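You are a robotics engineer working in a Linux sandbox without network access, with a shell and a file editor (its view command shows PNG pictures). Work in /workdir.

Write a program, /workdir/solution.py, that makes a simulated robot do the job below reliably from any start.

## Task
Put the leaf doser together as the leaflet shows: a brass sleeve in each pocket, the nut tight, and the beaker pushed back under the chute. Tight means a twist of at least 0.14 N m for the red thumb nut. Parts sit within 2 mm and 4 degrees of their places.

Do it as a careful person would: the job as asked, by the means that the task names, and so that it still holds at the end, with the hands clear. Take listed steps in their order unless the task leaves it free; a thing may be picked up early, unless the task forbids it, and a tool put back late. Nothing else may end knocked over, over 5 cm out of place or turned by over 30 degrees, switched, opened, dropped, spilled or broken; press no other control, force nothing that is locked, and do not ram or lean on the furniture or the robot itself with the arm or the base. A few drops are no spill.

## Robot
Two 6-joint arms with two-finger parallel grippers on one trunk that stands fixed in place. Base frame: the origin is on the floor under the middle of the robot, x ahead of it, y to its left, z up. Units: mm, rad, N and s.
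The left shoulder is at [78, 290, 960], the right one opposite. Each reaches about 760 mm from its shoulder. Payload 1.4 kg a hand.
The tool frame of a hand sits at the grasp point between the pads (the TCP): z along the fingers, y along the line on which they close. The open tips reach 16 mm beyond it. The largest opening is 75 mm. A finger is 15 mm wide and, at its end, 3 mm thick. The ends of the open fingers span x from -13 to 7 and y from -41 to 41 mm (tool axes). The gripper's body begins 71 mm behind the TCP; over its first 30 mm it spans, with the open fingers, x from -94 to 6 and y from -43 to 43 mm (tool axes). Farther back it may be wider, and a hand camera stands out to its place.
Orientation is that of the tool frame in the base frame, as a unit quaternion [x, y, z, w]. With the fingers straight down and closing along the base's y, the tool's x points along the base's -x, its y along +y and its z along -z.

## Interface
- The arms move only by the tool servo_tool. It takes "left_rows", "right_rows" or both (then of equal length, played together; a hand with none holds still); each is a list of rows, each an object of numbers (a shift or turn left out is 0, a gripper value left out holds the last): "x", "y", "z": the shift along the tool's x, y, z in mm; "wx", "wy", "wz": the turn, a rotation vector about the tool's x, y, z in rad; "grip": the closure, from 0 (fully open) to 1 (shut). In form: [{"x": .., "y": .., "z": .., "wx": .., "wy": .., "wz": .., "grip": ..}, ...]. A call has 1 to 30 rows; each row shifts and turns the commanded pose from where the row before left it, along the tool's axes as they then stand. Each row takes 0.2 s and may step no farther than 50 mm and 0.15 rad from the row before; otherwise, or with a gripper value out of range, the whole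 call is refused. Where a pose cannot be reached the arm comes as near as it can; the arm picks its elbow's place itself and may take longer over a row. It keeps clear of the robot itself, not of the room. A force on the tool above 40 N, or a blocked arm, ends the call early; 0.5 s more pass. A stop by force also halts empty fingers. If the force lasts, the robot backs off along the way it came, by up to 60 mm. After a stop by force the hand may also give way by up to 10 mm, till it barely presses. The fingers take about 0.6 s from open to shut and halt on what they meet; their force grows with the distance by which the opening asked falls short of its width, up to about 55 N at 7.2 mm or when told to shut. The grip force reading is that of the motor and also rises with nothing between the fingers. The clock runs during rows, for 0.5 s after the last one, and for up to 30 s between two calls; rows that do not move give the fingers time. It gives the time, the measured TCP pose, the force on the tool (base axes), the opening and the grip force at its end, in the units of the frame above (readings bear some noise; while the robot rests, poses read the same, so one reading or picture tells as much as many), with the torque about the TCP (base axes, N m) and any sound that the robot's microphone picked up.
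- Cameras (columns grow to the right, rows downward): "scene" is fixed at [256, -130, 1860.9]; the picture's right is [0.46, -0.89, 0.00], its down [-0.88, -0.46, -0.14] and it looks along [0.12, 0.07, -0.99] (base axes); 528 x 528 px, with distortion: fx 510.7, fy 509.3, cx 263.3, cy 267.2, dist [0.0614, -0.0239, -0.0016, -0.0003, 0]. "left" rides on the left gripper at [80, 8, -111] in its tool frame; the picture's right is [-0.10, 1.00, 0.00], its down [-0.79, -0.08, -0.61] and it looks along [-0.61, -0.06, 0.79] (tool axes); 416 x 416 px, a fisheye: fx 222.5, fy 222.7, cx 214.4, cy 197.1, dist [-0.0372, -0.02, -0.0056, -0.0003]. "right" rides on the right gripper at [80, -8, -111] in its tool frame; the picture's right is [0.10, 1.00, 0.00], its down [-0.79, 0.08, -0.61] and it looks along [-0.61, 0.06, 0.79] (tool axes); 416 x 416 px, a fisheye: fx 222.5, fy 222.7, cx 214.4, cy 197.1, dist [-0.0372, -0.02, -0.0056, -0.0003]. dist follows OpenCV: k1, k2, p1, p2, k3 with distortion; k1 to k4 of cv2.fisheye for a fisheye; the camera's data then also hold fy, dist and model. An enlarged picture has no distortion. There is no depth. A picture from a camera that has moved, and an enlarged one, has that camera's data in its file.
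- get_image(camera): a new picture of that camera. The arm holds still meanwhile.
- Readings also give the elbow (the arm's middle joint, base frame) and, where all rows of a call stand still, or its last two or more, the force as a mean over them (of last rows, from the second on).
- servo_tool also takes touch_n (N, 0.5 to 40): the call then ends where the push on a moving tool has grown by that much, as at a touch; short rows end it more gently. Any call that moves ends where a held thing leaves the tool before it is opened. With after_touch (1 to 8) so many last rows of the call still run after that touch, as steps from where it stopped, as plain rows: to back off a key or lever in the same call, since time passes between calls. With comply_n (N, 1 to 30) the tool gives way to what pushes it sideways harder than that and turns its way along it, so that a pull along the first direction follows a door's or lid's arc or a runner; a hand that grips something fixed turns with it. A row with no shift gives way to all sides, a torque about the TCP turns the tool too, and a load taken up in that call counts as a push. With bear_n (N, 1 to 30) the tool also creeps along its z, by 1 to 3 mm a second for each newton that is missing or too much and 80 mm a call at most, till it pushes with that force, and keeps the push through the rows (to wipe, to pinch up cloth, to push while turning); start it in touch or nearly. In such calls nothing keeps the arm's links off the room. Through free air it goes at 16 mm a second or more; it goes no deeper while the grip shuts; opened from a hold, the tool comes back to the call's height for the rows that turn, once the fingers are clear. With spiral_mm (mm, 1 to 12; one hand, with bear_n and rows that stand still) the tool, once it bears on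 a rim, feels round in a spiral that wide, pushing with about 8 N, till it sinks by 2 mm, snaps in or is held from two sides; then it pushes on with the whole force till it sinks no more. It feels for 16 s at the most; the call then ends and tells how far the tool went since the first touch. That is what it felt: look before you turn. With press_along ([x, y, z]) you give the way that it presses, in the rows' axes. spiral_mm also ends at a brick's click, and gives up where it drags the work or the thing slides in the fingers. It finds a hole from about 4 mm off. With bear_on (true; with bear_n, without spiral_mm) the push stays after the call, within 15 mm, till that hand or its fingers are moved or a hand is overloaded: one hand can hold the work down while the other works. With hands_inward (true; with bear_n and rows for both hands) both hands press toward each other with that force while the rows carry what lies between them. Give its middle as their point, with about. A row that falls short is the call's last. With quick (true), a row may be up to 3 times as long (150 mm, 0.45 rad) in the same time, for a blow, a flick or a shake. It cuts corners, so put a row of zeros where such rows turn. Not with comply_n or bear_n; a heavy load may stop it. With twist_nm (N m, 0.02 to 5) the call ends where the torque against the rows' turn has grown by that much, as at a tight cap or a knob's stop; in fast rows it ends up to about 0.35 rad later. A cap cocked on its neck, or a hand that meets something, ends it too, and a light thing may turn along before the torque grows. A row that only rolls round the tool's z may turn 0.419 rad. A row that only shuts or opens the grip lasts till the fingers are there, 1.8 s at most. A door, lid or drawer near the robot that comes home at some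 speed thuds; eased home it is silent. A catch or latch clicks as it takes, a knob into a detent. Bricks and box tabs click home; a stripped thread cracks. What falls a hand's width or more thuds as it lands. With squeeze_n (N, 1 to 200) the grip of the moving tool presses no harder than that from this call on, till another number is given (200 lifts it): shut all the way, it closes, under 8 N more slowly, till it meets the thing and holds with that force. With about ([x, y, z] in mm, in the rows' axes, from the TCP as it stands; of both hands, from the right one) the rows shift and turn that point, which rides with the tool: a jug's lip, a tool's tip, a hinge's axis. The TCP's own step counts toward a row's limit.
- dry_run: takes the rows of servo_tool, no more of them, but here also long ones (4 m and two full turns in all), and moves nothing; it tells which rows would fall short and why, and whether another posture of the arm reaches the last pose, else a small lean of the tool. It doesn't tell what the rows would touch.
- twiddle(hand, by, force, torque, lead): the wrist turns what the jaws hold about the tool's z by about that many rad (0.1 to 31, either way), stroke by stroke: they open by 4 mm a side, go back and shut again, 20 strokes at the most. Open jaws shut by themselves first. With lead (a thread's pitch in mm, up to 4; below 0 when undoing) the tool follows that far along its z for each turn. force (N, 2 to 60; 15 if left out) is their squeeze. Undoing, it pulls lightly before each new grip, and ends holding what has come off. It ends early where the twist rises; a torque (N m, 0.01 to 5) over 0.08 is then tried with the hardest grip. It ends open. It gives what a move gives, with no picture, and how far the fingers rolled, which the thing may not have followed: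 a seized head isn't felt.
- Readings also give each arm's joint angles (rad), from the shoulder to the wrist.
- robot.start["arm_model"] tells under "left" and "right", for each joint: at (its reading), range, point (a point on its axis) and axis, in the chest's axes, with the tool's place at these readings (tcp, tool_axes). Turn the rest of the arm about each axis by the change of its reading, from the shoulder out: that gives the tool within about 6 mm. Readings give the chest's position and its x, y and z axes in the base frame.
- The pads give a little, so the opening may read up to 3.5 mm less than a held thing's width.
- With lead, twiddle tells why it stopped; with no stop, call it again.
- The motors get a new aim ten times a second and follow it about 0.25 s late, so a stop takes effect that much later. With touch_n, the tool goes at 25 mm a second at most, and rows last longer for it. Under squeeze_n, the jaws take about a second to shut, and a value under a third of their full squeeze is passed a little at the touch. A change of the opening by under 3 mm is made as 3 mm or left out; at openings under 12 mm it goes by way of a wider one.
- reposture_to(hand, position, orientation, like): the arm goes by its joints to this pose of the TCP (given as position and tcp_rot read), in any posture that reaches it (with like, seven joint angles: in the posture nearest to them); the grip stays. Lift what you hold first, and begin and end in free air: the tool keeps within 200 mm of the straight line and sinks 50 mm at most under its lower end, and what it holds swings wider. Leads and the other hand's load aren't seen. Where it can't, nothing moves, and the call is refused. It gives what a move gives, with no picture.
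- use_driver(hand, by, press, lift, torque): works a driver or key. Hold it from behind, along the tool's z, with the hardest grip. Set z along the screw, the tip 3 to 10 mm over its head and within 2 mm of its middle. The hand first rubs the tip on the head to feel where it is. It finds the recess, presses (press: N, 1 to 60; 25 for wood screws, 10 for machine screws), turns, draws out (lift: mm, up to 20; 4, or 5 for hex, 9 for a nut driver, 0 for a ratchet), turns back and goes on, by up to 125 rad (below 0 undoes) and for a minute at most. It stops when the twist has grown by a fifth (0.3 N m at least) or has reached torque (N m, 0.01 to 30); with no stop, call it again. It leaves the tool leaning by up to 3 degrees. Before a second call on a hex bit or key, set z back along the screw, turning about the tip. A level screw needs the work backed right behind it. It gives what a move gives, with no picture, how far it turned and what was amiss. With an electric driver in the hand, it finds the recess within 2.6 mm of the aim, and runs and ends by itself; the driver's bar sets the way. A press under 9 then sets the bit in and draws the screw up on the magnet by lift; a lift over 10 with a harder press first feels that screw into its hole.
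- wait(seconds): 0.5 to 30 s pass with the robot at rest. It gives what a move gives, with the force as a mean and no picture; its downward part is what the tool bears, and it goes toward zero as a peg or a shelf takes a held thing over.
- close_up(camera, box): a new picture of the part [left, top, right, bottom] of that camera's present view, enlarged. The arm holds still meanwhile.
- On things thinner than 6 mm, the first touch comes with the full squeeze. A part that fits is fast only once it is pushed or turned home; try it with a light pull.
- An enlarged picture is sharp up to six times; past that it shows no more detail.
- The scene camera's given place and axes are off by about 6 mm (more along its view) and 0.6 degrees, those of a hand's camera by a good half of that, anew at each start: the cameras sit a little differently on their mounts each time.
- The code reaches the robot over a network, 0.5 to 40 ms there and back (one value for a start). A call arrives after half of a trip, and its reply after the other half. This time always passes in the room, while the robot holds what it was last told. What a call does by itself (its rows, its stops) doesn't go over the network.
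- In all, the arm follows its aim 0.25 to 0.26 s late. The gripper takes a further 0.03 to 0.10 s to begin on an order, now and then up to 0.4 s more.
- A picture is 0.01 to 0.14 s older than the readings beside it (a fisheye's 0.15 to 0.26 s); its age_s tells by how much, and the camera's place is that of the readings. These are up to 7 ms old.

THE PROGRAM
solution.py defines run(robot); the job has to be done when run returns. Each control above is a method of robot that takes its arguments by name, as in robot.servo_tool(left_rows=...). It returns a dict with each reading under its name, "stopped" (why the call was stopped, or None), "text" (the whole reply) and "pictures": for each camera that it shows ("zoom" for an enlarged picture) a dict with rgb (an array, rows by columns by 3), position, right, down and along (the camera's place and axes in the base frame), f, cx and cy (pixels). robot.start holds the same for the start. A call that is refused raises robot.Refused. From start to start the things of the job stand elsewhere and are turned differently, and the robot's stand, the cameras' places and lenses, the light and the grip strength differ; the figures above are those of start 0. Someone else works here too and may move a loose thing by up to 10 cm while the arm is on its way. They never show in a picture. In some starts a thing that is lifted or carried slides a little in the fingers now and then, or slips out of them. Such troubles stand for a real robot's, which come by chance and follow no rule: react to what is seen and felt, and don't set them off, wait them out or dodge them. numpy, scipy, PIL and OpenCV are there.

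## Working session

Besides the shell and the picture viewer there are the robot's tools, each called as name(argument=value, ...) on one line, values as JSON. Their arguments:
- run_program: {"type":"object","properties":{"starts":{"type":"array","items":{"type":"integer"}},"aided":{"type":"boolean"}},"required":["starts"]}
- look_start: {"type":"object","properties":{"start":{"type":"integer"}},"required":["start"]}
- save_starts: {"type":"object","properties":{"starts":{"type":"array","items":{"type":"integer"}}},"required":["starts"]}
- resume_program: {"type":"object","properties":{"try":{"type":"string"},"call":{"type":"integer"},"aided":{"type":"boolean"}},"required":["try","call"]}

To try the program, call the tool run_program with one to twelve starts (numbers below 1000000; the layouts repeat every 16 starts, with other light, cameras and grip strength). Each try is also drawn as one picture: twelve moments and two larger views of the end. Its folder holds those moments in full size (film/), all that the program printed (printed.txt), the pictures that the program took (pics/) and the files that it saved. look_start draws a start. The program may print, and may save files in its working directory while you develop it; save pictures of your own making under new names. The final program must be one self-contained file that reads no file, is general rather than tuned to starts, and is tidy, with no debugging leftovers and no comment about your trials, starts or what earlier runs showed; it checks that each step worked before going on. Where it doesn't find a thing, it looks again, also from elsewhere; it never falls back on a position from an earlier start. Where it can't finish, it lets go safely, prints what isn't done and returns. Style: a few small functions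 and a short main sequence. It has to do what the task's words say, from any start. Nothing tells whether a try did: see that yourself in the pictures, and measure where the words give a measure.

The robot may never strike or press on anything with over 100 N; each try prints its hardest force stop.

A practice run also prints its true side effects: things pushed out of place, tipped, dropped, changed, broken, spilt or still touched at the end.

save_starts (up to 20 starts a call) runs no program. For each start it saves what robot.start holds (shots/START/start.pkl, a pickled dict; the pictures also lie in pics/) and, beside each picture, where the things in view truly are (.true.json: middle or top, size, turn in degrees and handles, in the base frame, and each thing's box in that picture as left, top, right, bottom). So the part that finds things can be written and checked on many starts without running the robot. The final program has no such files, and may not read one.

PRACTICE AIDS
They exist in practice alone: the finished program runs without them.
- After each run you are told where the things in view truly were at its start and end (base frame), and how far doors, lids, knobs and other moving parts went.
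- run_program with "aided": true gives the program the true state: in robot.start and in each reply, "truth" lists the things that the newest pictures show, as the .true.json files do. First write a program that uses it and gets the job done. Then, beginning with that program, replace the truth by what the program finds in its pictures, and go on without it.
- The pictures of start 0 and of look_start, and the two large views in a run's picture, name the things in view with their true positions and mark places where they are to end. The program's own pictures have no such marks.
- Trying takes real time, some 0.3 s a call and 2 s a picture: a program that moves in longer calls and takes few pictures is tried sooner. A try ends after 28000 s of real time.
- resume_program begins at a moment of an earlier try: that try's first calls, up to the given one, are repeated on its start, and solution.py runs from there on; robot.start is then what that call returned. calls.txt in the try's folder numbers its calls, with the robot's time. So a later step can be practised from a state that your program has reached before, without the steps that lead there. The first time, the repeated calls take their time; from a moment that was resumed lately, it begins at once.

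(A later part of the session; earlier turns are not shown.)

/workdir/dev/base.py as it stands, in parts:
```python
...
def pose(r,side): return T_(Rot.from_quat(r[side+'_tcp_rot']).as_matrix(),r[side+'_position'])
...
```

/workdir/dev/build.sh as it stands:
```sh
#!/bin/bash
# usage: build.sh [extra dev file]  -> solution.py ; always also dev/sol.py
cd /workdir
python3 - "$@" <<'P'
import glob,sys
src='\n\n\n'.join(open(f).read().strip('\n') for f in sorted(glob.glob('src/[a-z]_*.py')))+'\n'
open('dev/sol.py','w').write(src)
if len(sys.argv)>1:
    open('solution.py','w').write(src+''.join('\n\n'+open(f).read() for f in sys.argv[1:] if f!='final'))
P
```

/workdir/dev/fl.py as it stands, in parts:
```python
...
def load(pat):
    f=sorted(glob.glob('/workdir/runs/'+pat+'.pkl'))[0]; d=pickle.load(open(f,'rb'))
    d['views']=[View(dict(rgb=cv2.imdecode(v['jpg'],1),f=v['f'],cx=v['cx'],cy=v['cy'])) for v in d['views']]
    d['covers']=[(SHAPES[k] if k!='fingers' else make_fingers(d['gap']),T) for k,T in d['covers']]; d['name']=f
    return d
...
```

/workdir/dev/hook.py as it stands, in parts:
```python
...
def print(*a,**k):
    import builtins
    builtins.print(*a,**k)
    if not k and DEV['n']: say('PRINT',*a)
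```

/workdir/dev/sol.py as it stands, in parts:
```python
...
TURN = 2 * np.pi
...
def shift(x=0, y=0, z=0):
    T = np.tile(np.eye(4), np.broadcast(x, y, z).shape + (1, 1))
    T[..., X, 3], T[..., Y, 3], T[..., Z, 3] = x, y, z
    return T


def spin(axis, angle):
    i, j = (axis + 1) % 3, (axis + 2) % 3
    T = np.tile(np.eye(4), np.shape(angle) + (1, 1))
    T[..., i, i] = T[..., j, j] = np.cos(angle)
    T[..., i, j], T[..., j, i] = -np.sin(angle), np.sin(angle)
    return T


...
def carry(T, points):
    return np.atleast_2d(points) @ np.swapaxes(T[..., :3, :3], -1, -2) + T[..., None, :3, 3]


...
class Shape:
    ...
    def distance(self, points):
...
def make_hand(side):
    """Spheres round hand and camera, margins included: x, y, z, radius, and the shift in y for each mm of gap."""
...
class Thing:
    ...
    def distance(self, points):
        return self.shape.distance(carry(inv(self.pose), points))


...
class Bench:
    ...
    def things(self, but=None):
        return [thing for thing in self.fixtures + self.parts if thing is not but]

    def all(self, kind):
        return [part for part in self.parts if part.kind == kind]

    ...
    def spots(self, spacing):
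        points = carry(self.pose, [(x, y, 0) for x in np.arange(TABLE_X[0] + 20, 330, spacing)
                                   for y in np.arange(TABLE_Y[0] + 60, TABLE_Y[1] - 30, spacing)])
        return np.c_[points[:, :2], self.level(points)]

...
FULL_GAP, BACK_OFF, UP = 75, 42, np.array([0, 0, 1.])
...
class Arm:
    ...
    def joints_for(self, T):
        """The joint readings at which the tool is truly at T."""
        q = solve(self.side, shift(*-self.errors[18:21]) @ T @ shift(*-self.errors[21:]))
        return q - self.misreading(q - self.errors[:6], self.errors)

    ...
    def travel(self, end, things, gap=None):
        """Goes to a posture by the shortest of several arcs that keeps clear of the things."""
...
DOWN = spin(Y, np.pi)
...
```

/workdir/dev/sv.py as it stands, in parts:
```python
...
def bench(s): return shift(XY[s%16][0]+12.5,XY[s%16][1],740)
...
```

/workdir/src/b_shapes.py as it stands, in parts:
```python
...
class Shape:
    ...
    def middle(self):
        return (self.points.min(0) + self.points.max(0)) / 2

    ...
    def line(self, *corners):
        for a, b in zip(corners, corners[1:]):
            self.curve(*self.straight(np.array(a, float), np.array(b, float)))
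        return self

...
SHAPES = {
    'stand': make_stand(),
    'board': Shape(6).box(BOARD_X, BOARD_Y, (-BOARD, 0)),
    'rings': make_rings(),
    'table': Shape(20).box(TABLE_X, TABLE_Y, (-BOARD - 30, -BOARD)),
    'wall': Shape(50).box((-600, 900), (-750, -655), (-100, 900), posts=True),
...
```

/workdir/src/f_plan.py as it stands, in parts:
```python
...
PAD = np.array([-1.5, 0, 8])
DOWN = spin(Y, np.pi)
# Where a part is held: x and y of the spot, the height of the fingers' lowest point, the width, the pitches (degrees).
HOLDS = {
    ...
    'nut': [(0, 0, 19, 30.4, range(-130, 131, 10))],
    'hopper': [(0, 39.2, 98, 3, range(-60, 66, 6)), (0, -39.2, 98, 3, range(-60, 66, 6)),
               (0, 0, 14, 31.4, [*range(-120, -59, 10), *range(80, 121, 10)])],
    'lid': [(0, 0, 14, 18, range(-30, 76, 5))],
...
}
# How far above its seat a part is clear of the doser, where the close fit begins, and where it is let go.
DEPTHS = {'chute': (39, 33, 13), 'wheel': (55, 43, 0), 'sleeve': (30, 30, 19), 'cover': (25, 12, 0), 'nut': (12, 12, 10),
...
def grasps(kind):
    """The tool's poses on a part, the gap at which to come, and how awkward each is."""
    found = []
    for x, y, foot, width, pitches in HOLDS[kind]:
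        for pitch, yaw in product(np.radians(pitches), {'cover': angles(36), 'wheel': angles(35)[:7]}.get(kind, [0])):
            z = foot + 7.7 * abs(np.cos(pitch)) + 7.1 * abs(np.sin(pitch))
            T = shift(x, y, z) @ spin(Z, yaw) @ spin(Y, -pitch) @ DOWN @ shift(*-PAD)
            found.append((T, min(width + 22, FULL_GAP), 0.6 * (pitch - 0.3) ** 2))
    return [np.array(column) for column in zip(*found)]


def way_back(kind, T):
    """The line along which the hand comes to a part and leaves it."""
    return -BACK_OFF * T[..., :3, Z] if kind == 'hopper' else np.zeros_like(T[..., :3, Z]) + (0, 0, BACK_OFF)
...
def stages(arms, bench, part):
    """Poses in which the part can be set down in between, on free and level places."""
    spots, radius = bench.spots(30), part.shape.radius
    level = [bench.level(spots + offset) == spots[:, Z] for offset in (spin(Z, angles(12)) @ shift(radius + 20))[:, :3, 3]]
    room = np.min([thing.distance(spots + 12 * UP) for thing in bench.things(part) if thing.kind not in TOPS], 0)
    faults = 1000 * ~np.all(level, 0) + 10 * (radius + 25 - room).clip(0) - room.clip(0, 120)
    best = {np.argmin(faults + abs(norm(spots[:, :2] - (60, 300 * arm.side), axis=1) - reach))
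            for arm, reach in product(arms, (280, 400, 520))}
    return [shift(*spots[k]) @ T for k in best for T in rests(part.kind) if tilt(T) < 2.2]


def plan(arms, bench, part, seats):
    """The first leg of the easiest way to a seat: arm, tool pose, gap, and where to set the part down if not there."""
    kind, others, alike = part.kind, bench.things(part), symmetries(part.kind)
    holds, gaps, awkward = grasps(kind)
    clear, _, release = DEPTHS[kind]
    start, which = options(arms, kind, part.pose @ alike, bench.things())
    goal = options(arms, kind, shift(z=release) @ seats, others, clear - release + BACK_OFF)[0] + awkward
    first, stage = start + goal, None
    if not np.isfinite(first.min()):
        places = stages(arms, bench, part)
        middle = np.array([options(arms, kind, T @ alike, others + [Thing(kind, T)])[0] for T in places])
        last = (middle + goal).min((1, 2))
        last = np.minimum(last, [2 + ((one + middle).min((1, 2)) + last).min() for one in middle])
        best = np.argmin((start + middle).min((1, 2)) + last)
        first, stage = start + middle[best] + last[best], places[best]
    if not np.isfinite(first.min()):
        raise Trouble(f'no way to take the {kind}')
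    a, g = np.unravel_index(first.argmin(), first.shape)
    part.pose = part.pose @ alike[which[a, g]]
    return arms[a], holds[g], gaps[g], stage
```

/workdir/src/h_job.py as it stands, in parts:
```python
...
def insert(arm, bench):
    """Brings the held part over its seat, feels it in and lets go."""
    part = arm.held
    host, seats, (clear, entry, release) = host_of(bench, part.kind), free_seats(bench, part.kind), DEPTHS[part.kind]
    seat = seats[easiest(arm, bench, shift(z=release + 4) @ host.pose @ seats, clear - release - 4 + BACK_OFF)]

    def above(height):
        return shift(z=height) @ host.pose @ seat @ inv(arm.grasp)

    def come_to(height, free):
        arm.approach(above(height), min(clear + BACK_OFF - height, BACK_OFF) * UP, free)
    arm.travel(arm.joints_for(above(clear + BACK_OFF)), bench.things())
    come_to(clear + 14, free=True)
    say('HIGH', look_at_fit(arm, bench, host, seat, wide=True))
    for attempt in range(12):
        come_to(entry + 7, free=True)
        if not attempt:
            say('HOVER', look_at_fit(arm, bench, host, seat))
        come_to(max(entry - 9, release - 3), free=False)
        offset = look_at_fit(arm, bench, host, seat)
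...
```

```bash
cd /workdir && export OMP_NUM_THREADS=1 && python3 - <<'P'
p='src/f_plan.py'; s=open(p).read()
s=s.replace("""            found.append((T, min(width + 22, FULL_GAP), 0.6 * (pitch - 0.3) ** 2))
""","""            found.append((T, min(width + 22, FULL_GAP), 0.6 * (pitch - 0.3) ** 2))
    for side, up in product((1, -1), (0, 7)) if kind in END_HOLDS else ():
        half = SHAPES[kind].middle[Z]
        T = shift(z=half) @ spin(X, side * TURN / 4) @ shift(-up, 0, -END_HOLDS[kind]) @ shift(*-PAD)
        found.append((T, 2 * half + 20, 0.3))
""")
s=s.replace("""# How far above its seat""","""# A fallen part may also be pinched by its two ends, this far from its axis.
END_HOLDS = {'sleeve': 8, 'chute': 7, 'nut': 7, 'beaker': 14}
# How far above its seat""")
s=s.replace("""    'hopper': [(0, 39.2, 98, 3, range(-60, 66, 6)), (0, -39.2, 98, 3, range(-60, 66, 6)),
""","""    'hopper': [(0, 39.2, 98, 3, range(-60, 66, 4)), (0, -39.2, 98, 3, range(-60, 66, 4)),
""")
s=s.replace("clear - release + BACK_OFF","clear - release + HEADROOM").replace("DOWN = spin(Y, np.pi)\n","DOWN, HEADROOM = spin(Y, np.pi), 24\n")
s=s.replace("""    faults = 1000 * ~np.all(level, 0) +""","""    faults = 1000 * ~np.all(level, 0) + 2 * (abs(spots[:, Y] - bench.pose[Y, 3]) - 460).clip(0) +""")
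open(p,'w').write(s)
p='src/h_job.py'; s=open(p).read()
s=s.replace("clear - release - 4 + BACK_OFF","clear - release - 8 + HEADROOM")
s=s.replace("arm.travel(arm.joints_for(above(clear + BACK_OFF)), bench.things())","arm.travel(arm.line(above(clear), BACK_OFF * UP)[-1], bench.things())")
open(p,'w').write(s)
P
dev/build.sh; (timeout 560 python3 dev/kin_sim.py 5 12 > /tmp/k1.txt 2>&1 & timeout 560 python3 dev/kin_sim.py 10 > /tmp/k2.txt 2>&1; wait); cat /tmp/k1.txt /tmp/k2.txt | uniq -c | cut -c4-330; python3 - <<'P'
import cv2
im=cv2.imread('/workdir/shots/10/pics/000_scene.png'); import json
t=[t for t in json.load(open('/workdir/shots/10/pics/000_scene.true.json'))['things'] if 'nut' in t['name']]; print(t)
l,tp,r,b=t[0]['box']; c=im[max(tp-70,0):b+70,max(l-110,0):r+60]; cv2.imwrite('/workdir/pics/a.png',cv2.resize(c,None,fx=4,fy=4,interpolation=cv2.INTER_CUBIC)); print(json.load(open('/workdir/shots/10/pics/000_scene.json')))
P
```

```text
  12 sleeve: no way to take the sleeve; trying again
   1   FAIL sleeve the sleeve does not get to its place [143.9 317.5   4. ] [0.6 0.8 0. ]
   1 5 calls 180 cpu 132 chR50 whL54 slL50 slL50 slL50 slR-50 coR48 nuR50 hoR52 liR60 beR50
   1 12 calls 185 cpu 52 chL60 whL42 slL40 slL40 slL40 slL40 slL40 coR48 nuL50 hoR110>(417,-458,t71) hoR52 liR60 beR50
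  12 nut: no way to take the nut; trying again
   1   FAIL nut the nut does not get to its place [ 162.4 -302.4    5. ] [-1.   0.1  0. ]
  12 hopper: no way to take the hopper; trying again
   1   FAIL hopper the hopper does not get to its place [  47.5 -290.    -0.5] [0. 0. 1.]
   1 10 calls 181 cpu 395 chR50 whL60 slL60 slL60 slL60 slL70 slL40>(495,350,t0) slL70 coR48>(603,-518,t0) coR54 liR65 beR50
[{'name': 'red thumb nut', 'centre': [764.0, -361.0, 745.0], 'size': [31.0, 31.0, 32.0], 'yaw': -82.0, 'tilt': 90, 'foot_top_z': [726.0, 764.0], 'box': [430, 240, 442, 249]}]
{'position': [27.7, -80.4, 2182.9], 'right': [0.2869, -0.958, 0.0], 'down': [-0.8913, -0.267, -0.3664], 'along': [0.351, 0.1051, -0.9304], 'f': 551.6, 'cx': 263.3, 'cy': 267.2, 'fy': 550.2, 'dist': [0.0614, -0.0239, -0.0016, -0.0003, 0], 'model': 'radial', 'age_s': 0.058}
```

View /workdir/pics/a.png

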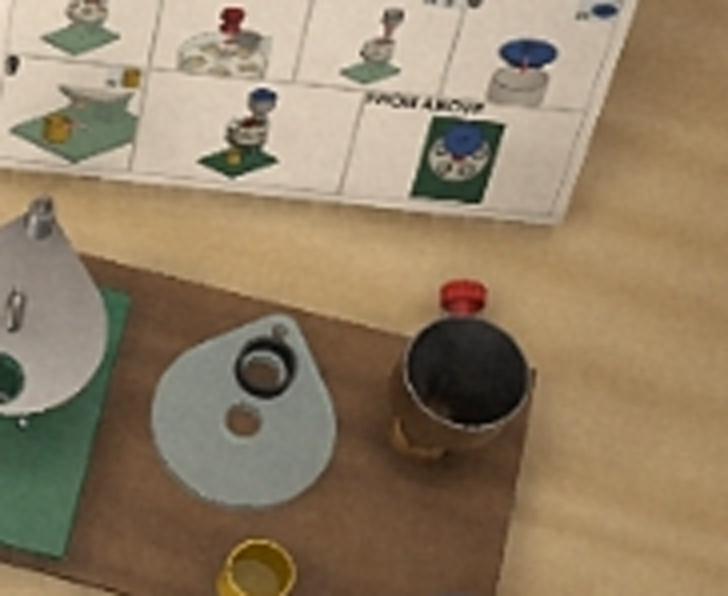

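```bash
cd /workdir && export OMP_NUM_THREADS=1 && python3 - <<'P'
exec(open('/workdir/dev/sol.py').read())
np.set_printoptions(precision=1,suppress=True,linewidth=200)
H=make_hand(-1); S=SHAPES['hopper']
for gap in (25,20,16):
  for foot in (98,101,104):
    o=[]
    for p in (48,52,56,60,64,68,72):
        r=np.radians(p); z=foot+7.7*np.cos(r)+7.1*np.sin(r); best=[]
        for dy in (0,1.5,3):
          T=shift(0,39.2+dy,z)@spin(Y,-r)@DOWN@shift(*-PAD)
          pts=H[:,:3]+np.outer(H[:,4],(0,1,0))*gap
          d=np.min([S.distance(carry(T@shift(z=-b),pts))-H[:,3] for b in (0,17)],0); best.append(d.min())
        o.append('%d:%s'%(p,np.round(best,1)))
    print(gap,foot,*o)
P
```

```text
25 98 48:[4.  2.6 1.7] 52:[2.  1.7 0.6] 56:[-0.1 -0.3 -0.3] 60:[-1.8 -2.8 -2.8] 64:[-1.8 -3.3 -2.1] 68:[-4.  -3.5 -3.3] 72:[-4.  -3.5 -3.8]
25 101 48:[5.5 4.5 3.9] 52:[3.9 3.1 2. ] 56:[2.8 1.9 1. ] 60:[0.7 0.7 0.1] 64:[-1.6 -1.8 -1.6] 68:[-2.8 -3.3 -2. ] 72:[-3.5 -3.3 -3.8]
25 104 48:[7.3 5.9 5. ] 52:[5.9 5.3 4.6] 56:[4.5 3.8 3.3] 60:[3.5 2.7 1.7] 64:[1.2 1.2 0.3] 68:[-0.8 -0.8 -0.7] 72:[-2.8 -3.3 -2. ]
20 98 48:[2.1 0.9 0.3] 52:[ 1.1  0.1 -1.4] 56:[-0.3 -0.4 -1.4] 60:[-2.8 -2.  -2.4] 64:[-2.8 -2.3 -2.4] 68:[-3.3 -3.8 -3.8] 72:[-3.3 -3.8 -3.3]
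20 101 48:[4.2 3.1 1.6] 52:[2.4 1.7 1.2] 56:[ 1.   0.2 -0.3] 60:[ 0.6 -0.4 -2.4] 64:[-1.8 -1.5 -2.4] 68:[-2.8 -1.8 -2.4] 72:[-3.3 -3.8 -3.3]
20 104 48:[5.5 4.2 3.1] 52:[4.6 3.7 2.4] 56:[3.3 2.9 1.7] 60:[2.  1.5 1.1] 64:[ 0.8 -0.5 -0.9] 68:[-0.8 -0.9 -2.4] 72:[-2.8 -1.8 -2.4]
16 98 48:[ 0.6  0.1 -0.5] 52:[-0.4 -2.4 -2.4] 56:[-0.9 -2.4 -2.4] 60:[-1.5 -2.9 -2.4] 64:[-2.3 -2.9 -2.4] 68:[-3.8 -3.3 -2.4] 72:[-3.8 -3.3 -2.4]
16 101 48:[2.6 1.1 0.1] 52:[1.5 1.  0. ] 56:[-0.1 -0.4 -0.5] 60:[-0.9 -2.4 -2.4] 64:[-0.9 -2.9 -2.4] 68:[-1.8 -2.9 -2.4] 72:[-3.8 -3.3 -2.4]
16 104 48:[3.9 2.8 1.5] 52:[3.3 2.1 1.1] 56:[ 2.7  1.2 -0. ] 60:[ 1.3  1.  -0.5] 64:[-0.5 -0.9 -0.9] 68:[-1.4 -2.9 -2.4] 72:[-1.8 -2.9 -2.4]
```

```bash
cd /workdir; ls; wc -l src/*.py; cat dev/build.sh; cat dev/x_job.py; cat dev/cfg.txt
```

```text
dev
pics
runs
shots
show.py
solution.py
src
start0
  122 src/a_geometry.py
  236 src/b_shapes.py
  179 src/c_vision.py
  220 src/d_world.py
  222 src/e_arm.py
  102 src/f_plan.py
  109 src/g_cell.py
  198 src/h_job.py
   53 src/i_main.py
 1441 total
#!/bin/bash
# usage: build.sh [extra dev file]  -> solution.py ; always also dev/sol.py
cd /workdir
python3 - "$@" <<'P'
import glob,sys
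src='\n\n\n'.join(open(f).read().strip('\n') for f in sorted(glob.glob('src/[a-z]_*.py')))+'\n'
open('dev/sol.py','w').write(src)
if len(sys.argv)>1:
    open('solution.py','w').write(src+''.join('\n\n'+open(f).read() for f in sys.argv[1:] if f!='final'))
P
def run(robot):
    robot=Spy(robot); cfg=eval(open('/workdir/dev/cfg.txt').read()); steps=['chute','wheel']+['sleeve']*5+['cover','nut','tighten','hopper','lid','beaker','push']
    try:
        if robot.start.get('time_s',1)>0:
            DEV['n']=robot.n=cfg['call']; folder='/workdir/runs/'+cfg['run']
            robot.start=pickle.load(open(folder+'/start.pkl','rb')); cell,done=thaw(folder+'/state%d.pkl'%cfg['call'],robot)
            for arm in cell.arms: arm.hand=make_hand(arm.side)
            for p in cell.bench.all('beaker'):
                if p.mounted: p.pose[2,3]=754
        else:
            cell,done=Cell(robot),0; cell.get_ready()
        pickle.dump(robot.start,open('start.pkl','wb'))
        for kind in steps[done:cfg['until']]:
            freeze((cell,done),'state%d.pkl'%robot.n); say('=====',kind,done,'%.0f'%time.process_time()); done+=1
            if kind=='tighten': tighten(cell.arms,cell.bench)
            elif kind=='push': push_beaker(cell.arms,cell.bench)
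            else: mount(cell,kind)
        freeze((cell,done),'state%d.pkl'%robot.n)
        for arm in cell.arms: arm.park(cell.bench.things())
    finally:
        pickle.dump(robot.log,open('log.pkl','wb'))
dict(until=99,run='023_start13',call=542)
```

```bash
cd /workdir; cat src/a_geometry.py src/b_shapes.py
```

```text
"""Puts the leaf doser together.

Things are found by fitting their outlines to pictures, grasps are planned
against a model of the bench, and the hand cameras guide every fit.
Lengths are in mm, angles in rad, poses are 4 x 4 matrices in the base frame.
"""
from functools import cached_property
from itertools import product

import cv2
import numpy as np
from numpy.linalg import inv, norm
from scipy.spatial import ConvexHull
from scipy.spatial.transform import Rotation

X, Y, Z = 0, 1, 2
TURN = 2 * np.pi


class Trouble(Exception):
    """A step did not work."""


# ---------------------------------------------------------------- geometry

def shift(x=0, y=0, z=0):
    T = np.tile(np.eye(4), np.broadcast(x, y, z).shape + (1, 1))
    T[..., X, 3], T[..., Y, 3], T[..., Z, 3] = x, y, z
    return T


def spin(axis, angle):
    i, j = (axis + 1) % 3, (axis + 2) % 3
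    T = np.tile(np.eye(4), np.shape(angle) + (1, 1))
    T[..., i, i] = T[..., j, j] = np.cos(angle)
    T[..., i, j], T[..., j, i] = -np.sin(angle), np.sin(angle)
    return T


def step(six):
    """The pose made of a shift and a rotation vector."""
    T = shift(*six[:3])
    T[:3, :3] = Rotation.from_rotvec(six[3:]).as_matrix()
    return T


def between(A, B):
    """The step from pose A to pose B, in the axes of A."""
    T = inv(A) @ B
    return np.r_[T[:3, 3], Rotation.from_matrix(T[:3, :3]).as_rotvec()]


def carry(T, points):
    return np.atleast_2d(points) @ np.swapaxes(T[..., :3, :3], -1, -2) + T[..., None, :3, 3]


def angles(count):
    return np.arange(count) * TURN / count


def tilt(T):
    return np.arccos(np.clip(T[Z, Z], -1, 1))


def swing(a, b):
    """The smallest rotation that turns direction a into direction b."""
    axis = np.cross(a, b)
    return step(np.r_[0, 0, 0, axis * np.arctan2(norm(axis), np.dot(a, b)) / (norm(axis) + 1e-12)])


def spread(*sigmas):
    return np.diag(np.square(sigmas, dtype=float))


# -------------------------------------------------------------- kinematics

SIDES = {'left': 1, 'right': -1}
LIMITS = np.array([[-2.58, -1.535, 0.4, -1.535, -1.535, -2.059], [2.58, 2.059, 3.054, 1.535, 1.535, 2.059]])
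AXES = (Z, Y, Y, Y, Z, X)
UPPER, FORE, CRANK, WRIST = 264., 245., 60., 74.1
TOOL = spin(Y, TURN / 4) @ shift(44, 0, 166.3)


def links(side, q):
    """The frames of the six joints and of the tool."""
    offsets = (shift(60, 300 * side, 960), shift(20), shift(z=UPPER) @ spin(Y, -TURN / 4),
               shift(FORE, 0, CRANK), shift(WRIST), np.eye(4))
    frames = [np.eye(4)]
    for offset, axis, angle in zip(offsets, AXES, np.moveaxis(q, -1, 0)):
        frames.append(frames[-1] @ offset @ spin(axis, angle))
    return frames[1:] + [frames[-1] @ TOOL]


def solve(side, T):
    """The joint angles for tool poses; NaN where the arm is too short."""
    W = shift(-60, -300 * side, -960) @ T @ inv(TOOL)
    q0 = np.arctan2(W[..., Y, 3], W[..., X, 3])
    W = spin(Z, -q0) @ W
    bend = np.arctan2(-W[..., Z, X], W[..., X, X])
    out, up = W[..., X, 3] - 20 - WRIST * np.cos(bend), W[..., Z, 3] + WRIST * np.sin(bend)
    fore = np.hypot(FORE, CRANK)
    cosine = (out ** 2 + up ** 2 - UPPER ** 2 - fore ** 2) / (2 * UPPER * fore)
    elbow = np.arccos(np.where(abs(cosine) < 1, cosine, np.nan))
    q1 = np.arctan2(out, up) - np.arctan2(fore * np.sin(elbow), UPPER + fore * cosine)
    q2 = elbow + np.arctan2(CRANK, FORE)
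    return np.stack([q0, q1, q2, bend - q1 - q2 + TURN / 4, np.arcsin(np.clip(W[..., Y, X], -1, 1)),
                     np.arctan2(-W[..., Y, Z], W[..., Y, Y])], -1)


def slack(q):
    """How far the joints are from their limits; the elbow's way to a straight arm counts little."""
    return np.nan_to_num(np.minimum((q - LIMITS[0]) / (1, 1, 3, 1, 1, 1), LIMITS[1] - q), nan=-1).min(-1)


def weight_torques(side, q):
    """About what the arm's own weight puts on each joint, in N m."""
    frames = links(side, q)
    at = [frame[..., :3, 3] for frame in frames]
    masses = ((1, 1.3, (at[1] + at[2]) / 2), (2, 1.0, (at[2] + at[3]) / 2), (3, 0.45, (at[3] + at[4]) / 2),
              (5, 1.0, (at[4] + at[6]) / 2))
    return np.stack([sum(mass * (np.cross(centre - at[j], (0, 0, -9.81e-3)) * frames[j][..., :3, axis]).sum(-1)
                         for link, mass, centre in masses if link >= j) for j, axis in enumerate(AXES)], -1)
# ------------------------------------------------------------------ shapes

class Shape:
    """A rigid thing of turned walls and convex blocks: what shows of it, what it hides, how near it is."""

    def __init__(self, spacing=1.5):
        self.spacing = spacing
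        self.points, self.tangents, self.skin = np.zeros((0, 3)), np.zeros((0, 3)), np.zeros((0, 3))
        self.walls, self.holes, self.blocks, self.solids = [], [], [], []

    @cached_property
    def middle(self):
        return (self.points.min(0) + self.points.max(0)) / 2

    @cached_property
    def radius(self):
        return norm(self.points - self.middle, axis=1).max()

    def curve(self, points, tangents):
        self.points, self.tangents = np.vstack([self.points, points]), np.vstack([self.tangents, tangents])
        return self

    def ring(self, r, z, at=(0, 0), arc=(0, TURN)):
        a = np.linspace(*arc, int(r * (arc[1] - arc[0]) / self.spacing) + 6, endpoint=False)
        return self.curve(np.c_[at[X] + r * np.cos(a), at[Y] + r * np.sin(a), 0 * a + z],
                          np.c_[-np.sin(a), np.cos(a), 0 * a])

    def line(self, *corners):
        for a, b in zip(corners, corners[1:]):
            self.curve(*self.straight(np.array(a, float), np.array(b, float)))
        return self

    def straight(self, a, b):
        count = int(norm(b - a) / self.spacing) + 1
        return a + np.outer((np.arange(count) + .5) / count, b - a), np.tile((b - a) / norm(b - a), (count, 1))

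    def wall(self, a, b, at=(0, 0)):
        """The surface of revolution between two (r, z) corners, with points strewn over it."""
        k = np.arange(int((a[0] + b[0]) * norm(np.subtract(a, b)) / (8 * self.spacing ** 2)))
        r, z = (a + np.outer((k + .5) / max(len(k), 1), np.subtract(b, a))).T
        self.skin = np.vstack([self.skin, np.c_[at[X] + r * np.cos(2.4 * k), at[Y] + r * np.sin(2.4 * k), z]])
        self.walls += [(*at, *a, *b)] if a[0] or b[0] else []

    def lathe(self, profile, at=(0, 0), smooth=()):
        """A turned body from its closed (r, z) profile; the corners listed as smooth show no edge."""
        for a, b in zip(profile, profile[1:] + profile[:1]):
            self.wall(a, b, at)
        for i, (r, z) in enumerate(profile):
            if r and i not in smooth:
                self.ring(r, z, at)
        return self.solid(profile, at)

    def solid(self, profile, at=(0, 0)):
        corners = np.array(profile + [(-r, z) for r, z in profile[::-1]])
        low, size = corners[:, 1].min(), np.ptp(corners, axis=0) + 20
        inside = np.zeros((int(size[1] * 2), int(size[0] * 2)), np.uint8)
        for half in np.split(corners, 2):
            cv2.fillPoly(inside, [np.round((half + (size[0] // 2, 10 - low)) * 2).astype(np.int32)], 1)
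        depth, gap = (cv2.distanceTransform(mask, cv2.DIST_L2, 0) / 2 for mask in (inside, 1 - inside))
        self.solids.append((np.array([*at, low - 10]), (gap - depth)[:, int(size[0] // 2) * 2:]))
        return self

    def bore(self, profile, at):
        self.holes.append((*at, *profile[-1]))
        self.holes.append((*at, *profile[0]))
        self.walls += [(*at, *a, *b) for a, b in zip(profile, profile[1:])]
        for r, z in profile:
            self.ring(r, z, at)
        return self

    def block(self, corners):
        self.blocks.append(np.unique(ConvexHull(corners).equations.round(6), axis=0))
        return self

    def box(self, xs, ys, zs, T=np.eye(4), posts=False):
        outline = [(xs[0], ys[0]), (xs[1], ys[0]), (xs[1], ys[1]), (xs[0], ys[1]), (xs[0], ys[0])]
        low, high = (carry(T, [(*corner, z) for corner in outline]) for z in zs)
        for corners in list(zip(low, high))[:4] if posts else [high]:
            self.line(*corners)
        return self.block(np.vstack([low, high]))

    def plate(self, r, zs):
        """A disc drawn out to an ear, with edges at the given heights."""
        a = np.arccos((r - 14) / PIN)
        c, s = np.cos(a), np.sin(a)
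        for z in zs:
            self.ring(r, z, arc=(a, TURN - a)).ring(14, z, (PIN, 0), (-a, a))
            for side in (1, -1):
                self.line((r * c, side * r * s, z), (PIN + 14 * c, side * 14 * s, z))
        low, high = zs[0], zs[-1]
        self.lathe([(0, low), (r, low), (r, high), (0, high)], smooth=(1, 2))
        ear = ((r - 8, 30), (PIN + 14 * c, 14 * s), (PIN + 14, 4))
        return self.block([(x, side * y, z) for x, y in ear for side in (1, -1) for z in (low, high)])

    def edges(self, eye):
        """Points and tangents of the edges and of the silhouette as seen from the eye."""
        found = [(self.points, self.tangents)]
        for x, y, r0, z0, r1, z1 in self.walls:
            if abs(z1 - z0) > 1.4:
                cosine = (r0 + (r1 - r0) * (eye[Z] - z0) / (z1 - z0)) / (np.hypot(eye[X] - x, eye[Y] - y) + 1e-9)
                for a in (np.arccos(cosine), -np.arccos(cosine)) if abs(cosine) < 1 else ():
                    a += np.arctan2(eye[Y] - y, eye[X] - x)
                    found.append(self.straight(*(np.array([x + r * np.cos(a), y + r * np.sin(a), z])
                                                 for r, z in ((r0, z0), (r1, z1)))))
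        return (np.vstack(column) for column in zip(*found))

    @np.errstate(all='ignore')
    def hides(self, points, eye):
        rays = (eye - points) / norm(eye - points, axis=1, keepdims=True)
        hidden = np.zeros(len(points), bool)
        for x, y, r0, z0, r1, z1 in self.walls:
            flat = points[:, :2] - (x, y)
            if z0 == z1:
                t = (z0 - points[:, Z]) / rays[:, Z]
                hit = flat + t[:, None] * rays[:, :2]
                r = np.hypot(*hit.T)
                face = (t > 0.3) & (r > min(r0, r1)) & (r < max(r0, r1))
                for hx, hy, hr, hz in self.holes:
                    face &= hz != z0 or np.hypot(*(hit + (x - hx, y - hy)).T) > hr
                hidden |= face
                continue
            slope = (r1 - r0) / (z1 - z0)
            r, rate = r0 + slope * (points[:, Z] - z0), slope * rays[:, Z]
            a, b = (rays[:, :2] ** 2).sum(1) - rate ** 2, (flat * rays[:, :2]).sum(1) - r * rate
            root = np.sqrt(b * b - a * ((flat ** 2).sum(1) - r * r))
            for t in ((root - b) / a, (-root - b) / a):
                z = points[:, Z] + t * rays[:, Z]
                hidden |= (t > 0.3) & (z > min(z0, z1)) & (z < max(z0, z1))
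        for planes in self.blocks:
            rate = rays @ planes[:, :3].T + 1e-12
            t = -(points @ planes[:, :3].T + planes[:, 3]) / rate
            hidden |= np.where(rate > 0, t, 1e9).min(1) > np.where(rate < 0, t, 0).max(1).clip(0) + 0.3
        return hidden

    def distance(self, points):
        nearest = np.full(points.shape[:-1], 1e3)
        for origin, grid in self.solids:
            r, z = np.hypot(points[..., X] - origin[X], points[..., Y] - origin[Y]), points[..., Z] - origin[Z]
            i, j = (2 * z).round().clip(0, len(grid) - 1), (2 * r).round().clip(0, grid.shape[1] - 1)
            beyond = np.hypot(z - i / 2, r - j / 2)
            nearest = np.minimum(nearest, grid[i.astype(int), j.astype(int)] + (beyond - 0.4).clip(0) * 0.9)
        for planes in self.blocks:
            nearest = np.minimum(nearest, (points @ planes[:, :3].T + planes[:, 3]).max(-1))
        return nearest


# Measures of the doser, from the point where its spindle's axis meets the board.
PIN, PITCH_CIRCLE, BASE_TOP, DECK_TOP, BOARD, BOARD_TOP = 73, 40, 14, 112, 10, 740
BASE_X, BASE_Y, BOARD_X, BOARD_Y = (-114.8, 89.8), (-74.8, 74.8), (-123, 117.5), (-360, 360)
TABLE_X, TABLE_Y = (-172.5, 620), (-670, 630)
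POCKETS = spin(Z, angles(5)) @ shift(PITCH_CIRCLE)
FINGER = np.array([(6.6, 14.7, -29.5), (6.3, 7.7, -12), (5.6, 3.1, 15.7), (5.6, 0, 15.7), (-5, 0, 14.3),
                   (-18.3, 0.2, 0.5), (-48.9, 2.15, -34.5), (6.9, 1.7, -29.5), (7, 30, -65), (7, 3, -65), (-65, 3, -65)])


def make_stand():
    stand = Shape(2).plate(63, (100, 107, DECK_TOP))
    stand.bore([(18.6, DECK_TOP), (18.6, 107), (14.8, 107), (14.8, 100)], (-PITCH_CIRCLE, 0))
    stand.lathe([(0, DECK_TOP), (6, DECK_TOP), (6, 153.5), (4.7, 155), (3.8, 155), (3.8, 165.5), (2.9, 167), (0, 167)],
                smooth=(2, 4, 5))
    stand.lathe([(0, DECK_TOP), (9, DECK_TOP), (9, 142.4), (5, 142.4), (5, 155), (2, 160), (0, 160)], (PIN, 0), (4,))
    stand.box(BASE_X, BASE_Y, (0, BASE_TOP - 2.2)).box((30.4, 65.6), (-17, 17), (BASE_TOP, 100), posts=True)
    for a in (-.87, 0, .87):
        stand.box((22.5, 26.5), (-10.5, 10.5), (BASE_TOP, 23.5), shift(-PITCH_CIRCLE) @ spin(Z, a))
    return stand


def make_rings():
    rings = Shape(2).lathe([(14.7, 0), (20.6, 0), (20.6, 16), (14.7, 16)], (-77.5, 135))
    return rings.lathe([(15.7, 0), (21.6, 0), (21.6, 20), (15.7, 20)], (47.5, -290))


def make_wheel():
    wheel = Shape().lathe([(6.45, 0), (59.7, 0), (59.7, 30), (12, 30), (12, 41), (11, 42), (6.45, 42)], smooth=(4,))
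    for pocket in POCKETS:
        wheel.bore([(15.45, 30), (15.45, 0)], pocket[:2, 3])
    return wheel


def make_cover():
    cover = Shape().plate(62, (0, 12)).bore([(12.5, 12), (12.5, 0)], (0, 0)).bore([(5.6, 12), (5.6, 0)], (PIN, 0))
    return cover.lathe([(16.6, 12), (20, 12), (20, 28), (16.6, 28)], (PITCH_CIRCLE, 0))


def make_leaflet():
    return Shape(6).box((-206, 206), (0, 304), (-3, 0), spin(Z, -TURN / 4) @ spin(X, 1.05)).block(
        [(x, y, z) for x, z in ((4, 0), (190, 0), (150, 255)) for y in (-206, 206)])


def make_fingers(gap):
    fingers = Shape(1)
    for side in (1, -1):
        corners = (FINGER + (0, gap / 2, 0)) * (1, side, 1)
        fingers.line(*corners[:7]).block(corners[1:8]).block(corners[[0, 1, 6, 7, 8, 9, 10]])
    return fingers


def make_hand(side):
    """Spheres round hand and camera, margins included: x, y, z, radius, and the shift in y for each mm of gap."""
    finger = Shape(7).line(*FINGER[[8, 0, 1, 2, 4, 5, 6, 10]]).line(*FINGER[[3, 7, 9]]).line(*FINGER[[0, 6]]).points
    spheres = [(x, way * y, z, 1 + max(0, -z / 15), way / 2) for x, y, z in [*finger, *FINGER] for way in (1, -1)]
    spheres += [(x, y, z, 13, 0) for x in (-86, -58, -30, -2) for y in (-35, 0, 35) for z in (-79, -95)]
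    spheres += [(-44, 0, z, 40, 0) for z in (-115, -140, -166)] + [(x, 0, -135, 18, 0) for x in (5, 30, 55)]
    return np.array(spheres + [(89, 8 * side, -123, 29, 0)])


def union(*shapes):
    whole = Shape(shapes[0].spacing)
    for shape in shapes:
        whole.curve(shape.points, shape.tangents)
        whole.walls, whole.holes = whole.walls + shape.walls, whole.holes + shape.holes
        whole.blocks, whole.solids = whole.blocks + shape.blocks, whole.solids + shape.solids
    return whole


SHAPES = {
    'stand': make_stand(),
    'board': Shape(6).box(BOARD_X, BOARD_Y, (-BOARD, 0)),
    'rings': make_rings(),
    'table': Shape(20).box(TABLE_X, TABLE_Y, (-BOARD - 30, -BOARD)),
    'wall': Shape(50).box((-600, 900), (-750, -655), (-100, 900), posts=True),
    'leaflet': make_leaflet(),
    'robot': Shape(50).box((-150, 105), (-420, 420), (0, 900)).box((-150, 80), (-130, 130), (900, 1500)),
    'chute': Shape(1).lathe([(9.3, 0), (11.3, 0), (14.2, 8), (14.2, 34), (18, 34), (18, 39), (12.3, 39), (12.3, 8)],
                            smooth=(2, 7)),
    'wheel': make_wheel(),
    'sleeve': Shape(1).lathe([(12.3, 0), (14, 0), (14.9, 2.5), (14.9, 27.5), (14, 30), (12.3, 30)], smooth=(2, 3)),
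    'cover': make_cover(),
    'nut': Shape(1).lathe([(4, 0), (15, 0), (15, 3), (8.8, 3), (8.8, 19), (15.2, 19), (15.2, 31), (4, 32)]),
    'hopper': Shape(2).lathe([(12.5, 0), (14.4, 0), (15.7, 3), (15.7, 36.5), (40, 73), (40, 115), (38.4, 115),
                              (38.4, 73.5), (12.5, 37)], smooth=(2, 3, 4, 7, 8)),
    'lid': Shape().lathe([(0, 0), (34.4, 0), (36.7, 2.5), (36.7, 7.1), (41, 7.1), (41, 9.5), (40, 10.7), (9, 10.7),
                          (9, 26.2), (7.7, 28), (0, 28)], smooth=(2, 5, 8)),
    'beaker': Shape(1).lathe([(0, 0), (21.5, 0), (21.5, 42), (19.9, 42), (19.9, 2), (0, 2)]),
}
SHAPES['stand and board'] = union(SHAPES['stand'], SHAPES['board'], SHAPES['rings'])
```

```bash
cd /workdir; cat src/c_vision.py
```

```text
# ------------------------------------------------------------------ vision

RANDOM = np.random.default_rng(0)


def camera_pose(picture):
    T = shift(*picture['position'])
    T[:3, :3] = Rotation.from_matrix(np.c_[picture['right'], picture['down'], picture['along']]).as_matrix()
    return T


def raw_pixels(lens, points):
    """Where points in a camera's frame lie in its plain, distorted picture."""
    K = np.array([[lens['f'], 0, lens['cx']], [0, lens['fy'], lens['cy']], [0, 0, 1.]])
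    model = cv2.fisheye if lens['model'] == 'fisheye' else cv2
    points = np.c_[points[:, :2], points[:, Z].clip(1)]
    return model.projectPoints(points[None], np.zeros(3), np.zeros(3), K, np.array(lens['dist'], float))[0].reshape(-1, 2)


class View:
    """An enlarged picture and its gradients."""

    def __init__(self, picture):
        self.rgb, self.f, self.centre = picture['rgb'], picture['f'], np.array([picture['cx'], picture['cy']])
        self.size = np.array(self.rgb.shape[1::-1])
        red, green, blue = cv2.split(cv2.GaussianBlur(np.sqrt(self.rgb.astype(np.float32) / 255 + 0.02), (0, 0), 1))
        channels = np.dstack([(red + green + blue) / 3, 1.5 * (red - green), 0.6 * (red + green) - 1.2 * blue])
        self.gx, self.gy = (cv2.Sobel(channels, cv2.CV_32F, dx, 1 - dx, scale=1 / 8) for dx in (1, 0))
        self.maps = {}

    def pixels(self, points):
        return self.f * points[:, :2] / points[:, 2:].clip(1) + self.centre

    def shows(self, points):
        u = self.pixels(points)
        return (points[:, Z] > 15) & (u > 3).all(1) & (u < self.size - 4).all(1)

    def edge_maps(self, cell):
        """Coarse maps of edge strength, one for each of twelve directions."""
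        if cell not in self.maps:
            xx, xy, yy = ((a * b).sum(2) for a, b in ((self.gx, self.gx), (self.gx, self.gy), (self.gy, self.gy)))
            maps = []
            for c, s in zip(np.cos(angles(24)[:12]).tolist(), np.sin(angles(24)[:12]).tolist()):
                across = abs(c * c * xx + 2 * c * s * xy + s * s * yy)
                strength = (np.sqrt(across) - 2 * np.sqrt(abs(xx + yy - across)) - 0.002).clip(0)
                strength = cv2.dilate(strength / (strength + 0.008), np.ones((cell | 1, cell | 1), np.uint8))
                maps.append(cv2.GaussianBlur(strength, (0, 0), 0.6 * cell)[::cell, ::cell])
            self.maps[cell] = np.array(maps) - 0.7 * cv2.GaussianBlur(np.mean(maps, 0), (0, 0), 3)
        return self.maps[cell]

    def peaks(self, u, normals, span):
        """Offsets and strengths of the four best edges along each normal."""
        offsets = np.arange(-span, span + .1, 0.5)
        at = (u[:, None] + normals[:, None] * offsets[:, None]).astype(np.float32)
        gx, gy = (cv2.remap(g, at, None, cv2.INTER_LINEAR) for g in (self.gx, self.gy))
        nx, ny = normals.T[..., None, None]
        across, along = norm(gx * nx + gy * ny, axis=2), norm(gx * ny - gy * nx, axis=2)
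        a, b, c = across[:, :-2], across[:, 1:-1], across[:, 2:]
        strength = (b - 1.5 * along[:, 1:-1] - 0.002).clip(0) * ((b > a) & (b >= c))
        exact = offsets[1:-1] + np.clip(0.25 * (a - c) / np.minimum(a - 2 * b + c, -1e-9), -1, 1)
        best = np.argsort(-strength, 1)[:, :4]
        exact, strength = np.take_along_axis(exact, best, 1), np.take_along_axis(strength, best, 1)
        return exact, strength / (strength + 0.01)


def mosaic(whole, tiles):
    """One picture, as sharp as the tiles, of the part of the whole picture that they cover."""
    f = np.median([tile['f'] for tile in tiles])
    boxes = np.array([(np.array([(0, 0), tile['rgb'].shape[1::-1]]) - (tile['cx'], tile['cy'])) * f / tile['f']
                      for tile in tiles])
    centre, size = -boxes.min((0, 1)), tuple(np.ptp(boxes, axis=(0, 1)).astype(int))

    def warp(picture, image):
        k = f / picture['f']
        return cv2.warpAffine(image.astype(np.float32), np.c_[k * np.eye(2), centre - k * np.array(
            [picture['cx'], picture['cy']])], size, borderValue=0)
    rgb = warp(whole, whole['rgb'])
    for tile in tiles:
        part, covered = warp(tile, tile['rgb']), warp(tile, np.ones(tile['rgb'].shape[:2])) > 0.999
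        rgb[covered] = part[covered] * np.median((rgb[covered][::9] + 1) / (part[covered][::9] + 1))
    return dict(rgb=rgb, f=f, cx=centre[X], cy=centre[Y])


def outline(view, shape, C, covers=(), most=400):
    """The edge samples that show of a shape at pose C in the camera: points, pixels, normals."""
    points, tangents = shape.edges(inv(C)[:3, 3])
    k = np.flatnonzero(view.shows(carry(C, points)))
    k = k[::len(k) // (2 * most) + 1]
    for other, T in [(shape, C), *covers]:
        k = k[~other.hides(carry(inv(T) @ C, points[k]), inv(T)[:3, 3])]
    u = view.pixels(carry(C, points[k]))
    along = view.pixels(carry(C, points[k] + 0.1 * tangents[k])) - u
    length = norm(along, axis=1) + 1e-9
    even = np.flatnonzero(np.diff(np.floor(np.cumsum(np.minimum(1, length * 12 * C[Z, 3] / view.f))), prepend=0))
    even = even[np.unique(u[even] // 2.5 @ (1, 4096), return_index=True)[1]]
    return points[k][even], u[even], (along[:, ::-1] * (-1, 1) / length[:, None])[even]


def agreement(view, shape, C, covers):
    """The share of the outline that the picture bears out, with weight on its weakest direction."""
    _, u, normals = outline(view, shape, C, covers)
    if len(u) < 10:
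        return 0
    offsets, strengths = view.peaks(u, normals, 3)
    support = (strengths * np.exp(-0.5 * (offsets / 1.2) ** 2)).max(1)
    ways = (normals @ [np.cos(angles(16)[:8]), np.sin(angles(16)[:8])]) ** 4
    return (support.sum() / (len(u) + 10) + (support @ ways / (ways.sum(0) + 4)).min()) / 2


def skin_pixels(view, shape, C, covers=(), most=60):
    points = carry(C, shape.skin[::len(shape.skin) // (2 * most) + 1])
    points = points[view.shows(points)]
    for other, T in [(shape, C), *covers]:
        points = points[~other.hides(carry(inv(T), points), inv(T)[:3, 3])]
    return view.pixels(points)


def gather(maps, u, cell, half):
    """The sum of each map at its pixel, for all shifts of up to half cells."""
    total = np.zeros((2 * half + 1, 2 * half + 1), np.float32)
    for grid, (x, y) in zip(maps, (np.round(u / cell).astype(int) - half).tolist()):
        window = grid[max(y, 0):y + 2 * half + 1, max(x, 0):x + 2 * half + 1]
        total[max(-y, 0):, max(-x, 0):][:len(window), :window.shape[1]] += window
    return total


def slide(view, shape, C, reach, cell, covers=(), colour=None):
    """Shifts the outline by up to reach pixels: the best score, and the ray to the shape's middle there."""
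    _, u, normals = outline(view, shape, C, covers, 160)
    half, maps = int(reach / cell) + 1, view.edge_maps(cell)
    ways = np.round(np.arctan2(normals[:, Y], normals[:, X]) / np.pi * 12).astype(int) % 12
    scores = gather([maps[way] for way in ways], u, cell, half) / (len(u) + 10)
    if colour is not None:
        u = skin_pixels(view, shape, C, covers, 30)
        scores *= np.minimum(1, 2 * gather([colour[::cell, ::cell]] * len(u), u, cell, half) / (len(u) + 1))
    ray = carry(C, shape.middle)[0]
    offset = np.array(np.unravel_index(scores.argmax(), scores.shape)[::-1]) - half
    return scores.max(), ray + np.r_[offset * cell * ray[Z] / view.f, 0]


def refine(views, shape, C, prior, info, covers, stages=((12, 30), (6, 12), (4, 1))):
    """Draws a pose onto the edges near it: the pose, what the pictures tell of it, and its score."""
    for span, starts in stages:
        rows = []
        for view in views:
            points, u, normals = outline(view, shape, C, covers)
            if len(u) > 5:
                depth = carry(C, points)[:, 2:]
                pull = np.c_[normals * view.f, ((view.centre - u) * normals).sum(1)] / depth @ C[:3, :3]
                rows.append((np.c_[pull, np.cross(points, pull)], *view.peaks(u, normals, span)))
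        if not rows:
            return C, 0 * info, 0
        J, offsets, strengths = (np.vstack(column) for column in zip(*rows))
        error, squares = between(prior, C), (J[:, :, None] * J[:, None]).reshape(-1, 36)
        x = RANDOM.normal(size=(starts, 6)) @ np.linalg.cholesky(inv(J.T @ J / len(J) * (7 / span) ** 2 + info)).T
        x[0] = 0
        for sigma in np.r_[np.geomspace(span / 4, 0.9, 7), [0.9] * 3]:
            support = strengths * np.exp(-0.5 * ((offsets - (x @ J.T)[..., None]) / sigma) ** 2)
            weights = 1 / (support.sum(2) + 0.3) / (8 * sigma ** 2)
            H = (weights * support.sum(2) @ squares).reshape(-1, 6, 6)
            x = np.linalg.solve(H + info, (weights * (support * offsets).sum(2) @ J - info @ error)[..., None])[..., 0]
        scores = support.max(2).sum(1) / (len(J) + 10)
        best = np.argmax(scores - 0.004 * ((x + error) @ info * (x + error)).sum(1))
        C = C @ step(x[best])
    return C, H[best], scores[best]


def fit(views, shape, prior, doubt, covers=()):
    """The pose in the camera that suits the pictures and a prior with the covariance doubt."""
    info, root = inv(doubt), np.linalg.cholesky(doubt)
    guesses = [prior @ step(root @ x) for x in RANDOM.normal(size=(14, 6))]
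    reach = 4 * np.std([views[0].pixels(carry(C, shape.middle))[0] for C in guesses], axis=0).max()
    starts = [prior]
    if reach > 12:
        slid = [(*slide(views[0], shape, C, min(reach, 200), 3 if reach < 70 else 5, covers), C)
                for C in [prior] + guesses]
        starts += [swing(carry(C, shape.middle)[0], ray) @ C for _, ray, C in sorted(slid, key=lambda s: -s[0])[:3]]
    fits = [refine(views, shape, C, prior, info, covers) for C in starts]
    return max(fits, key=lambda one: one[2] - 0.004 * between(prior, one[0]) @ info @ between(prior, one[0]))
```

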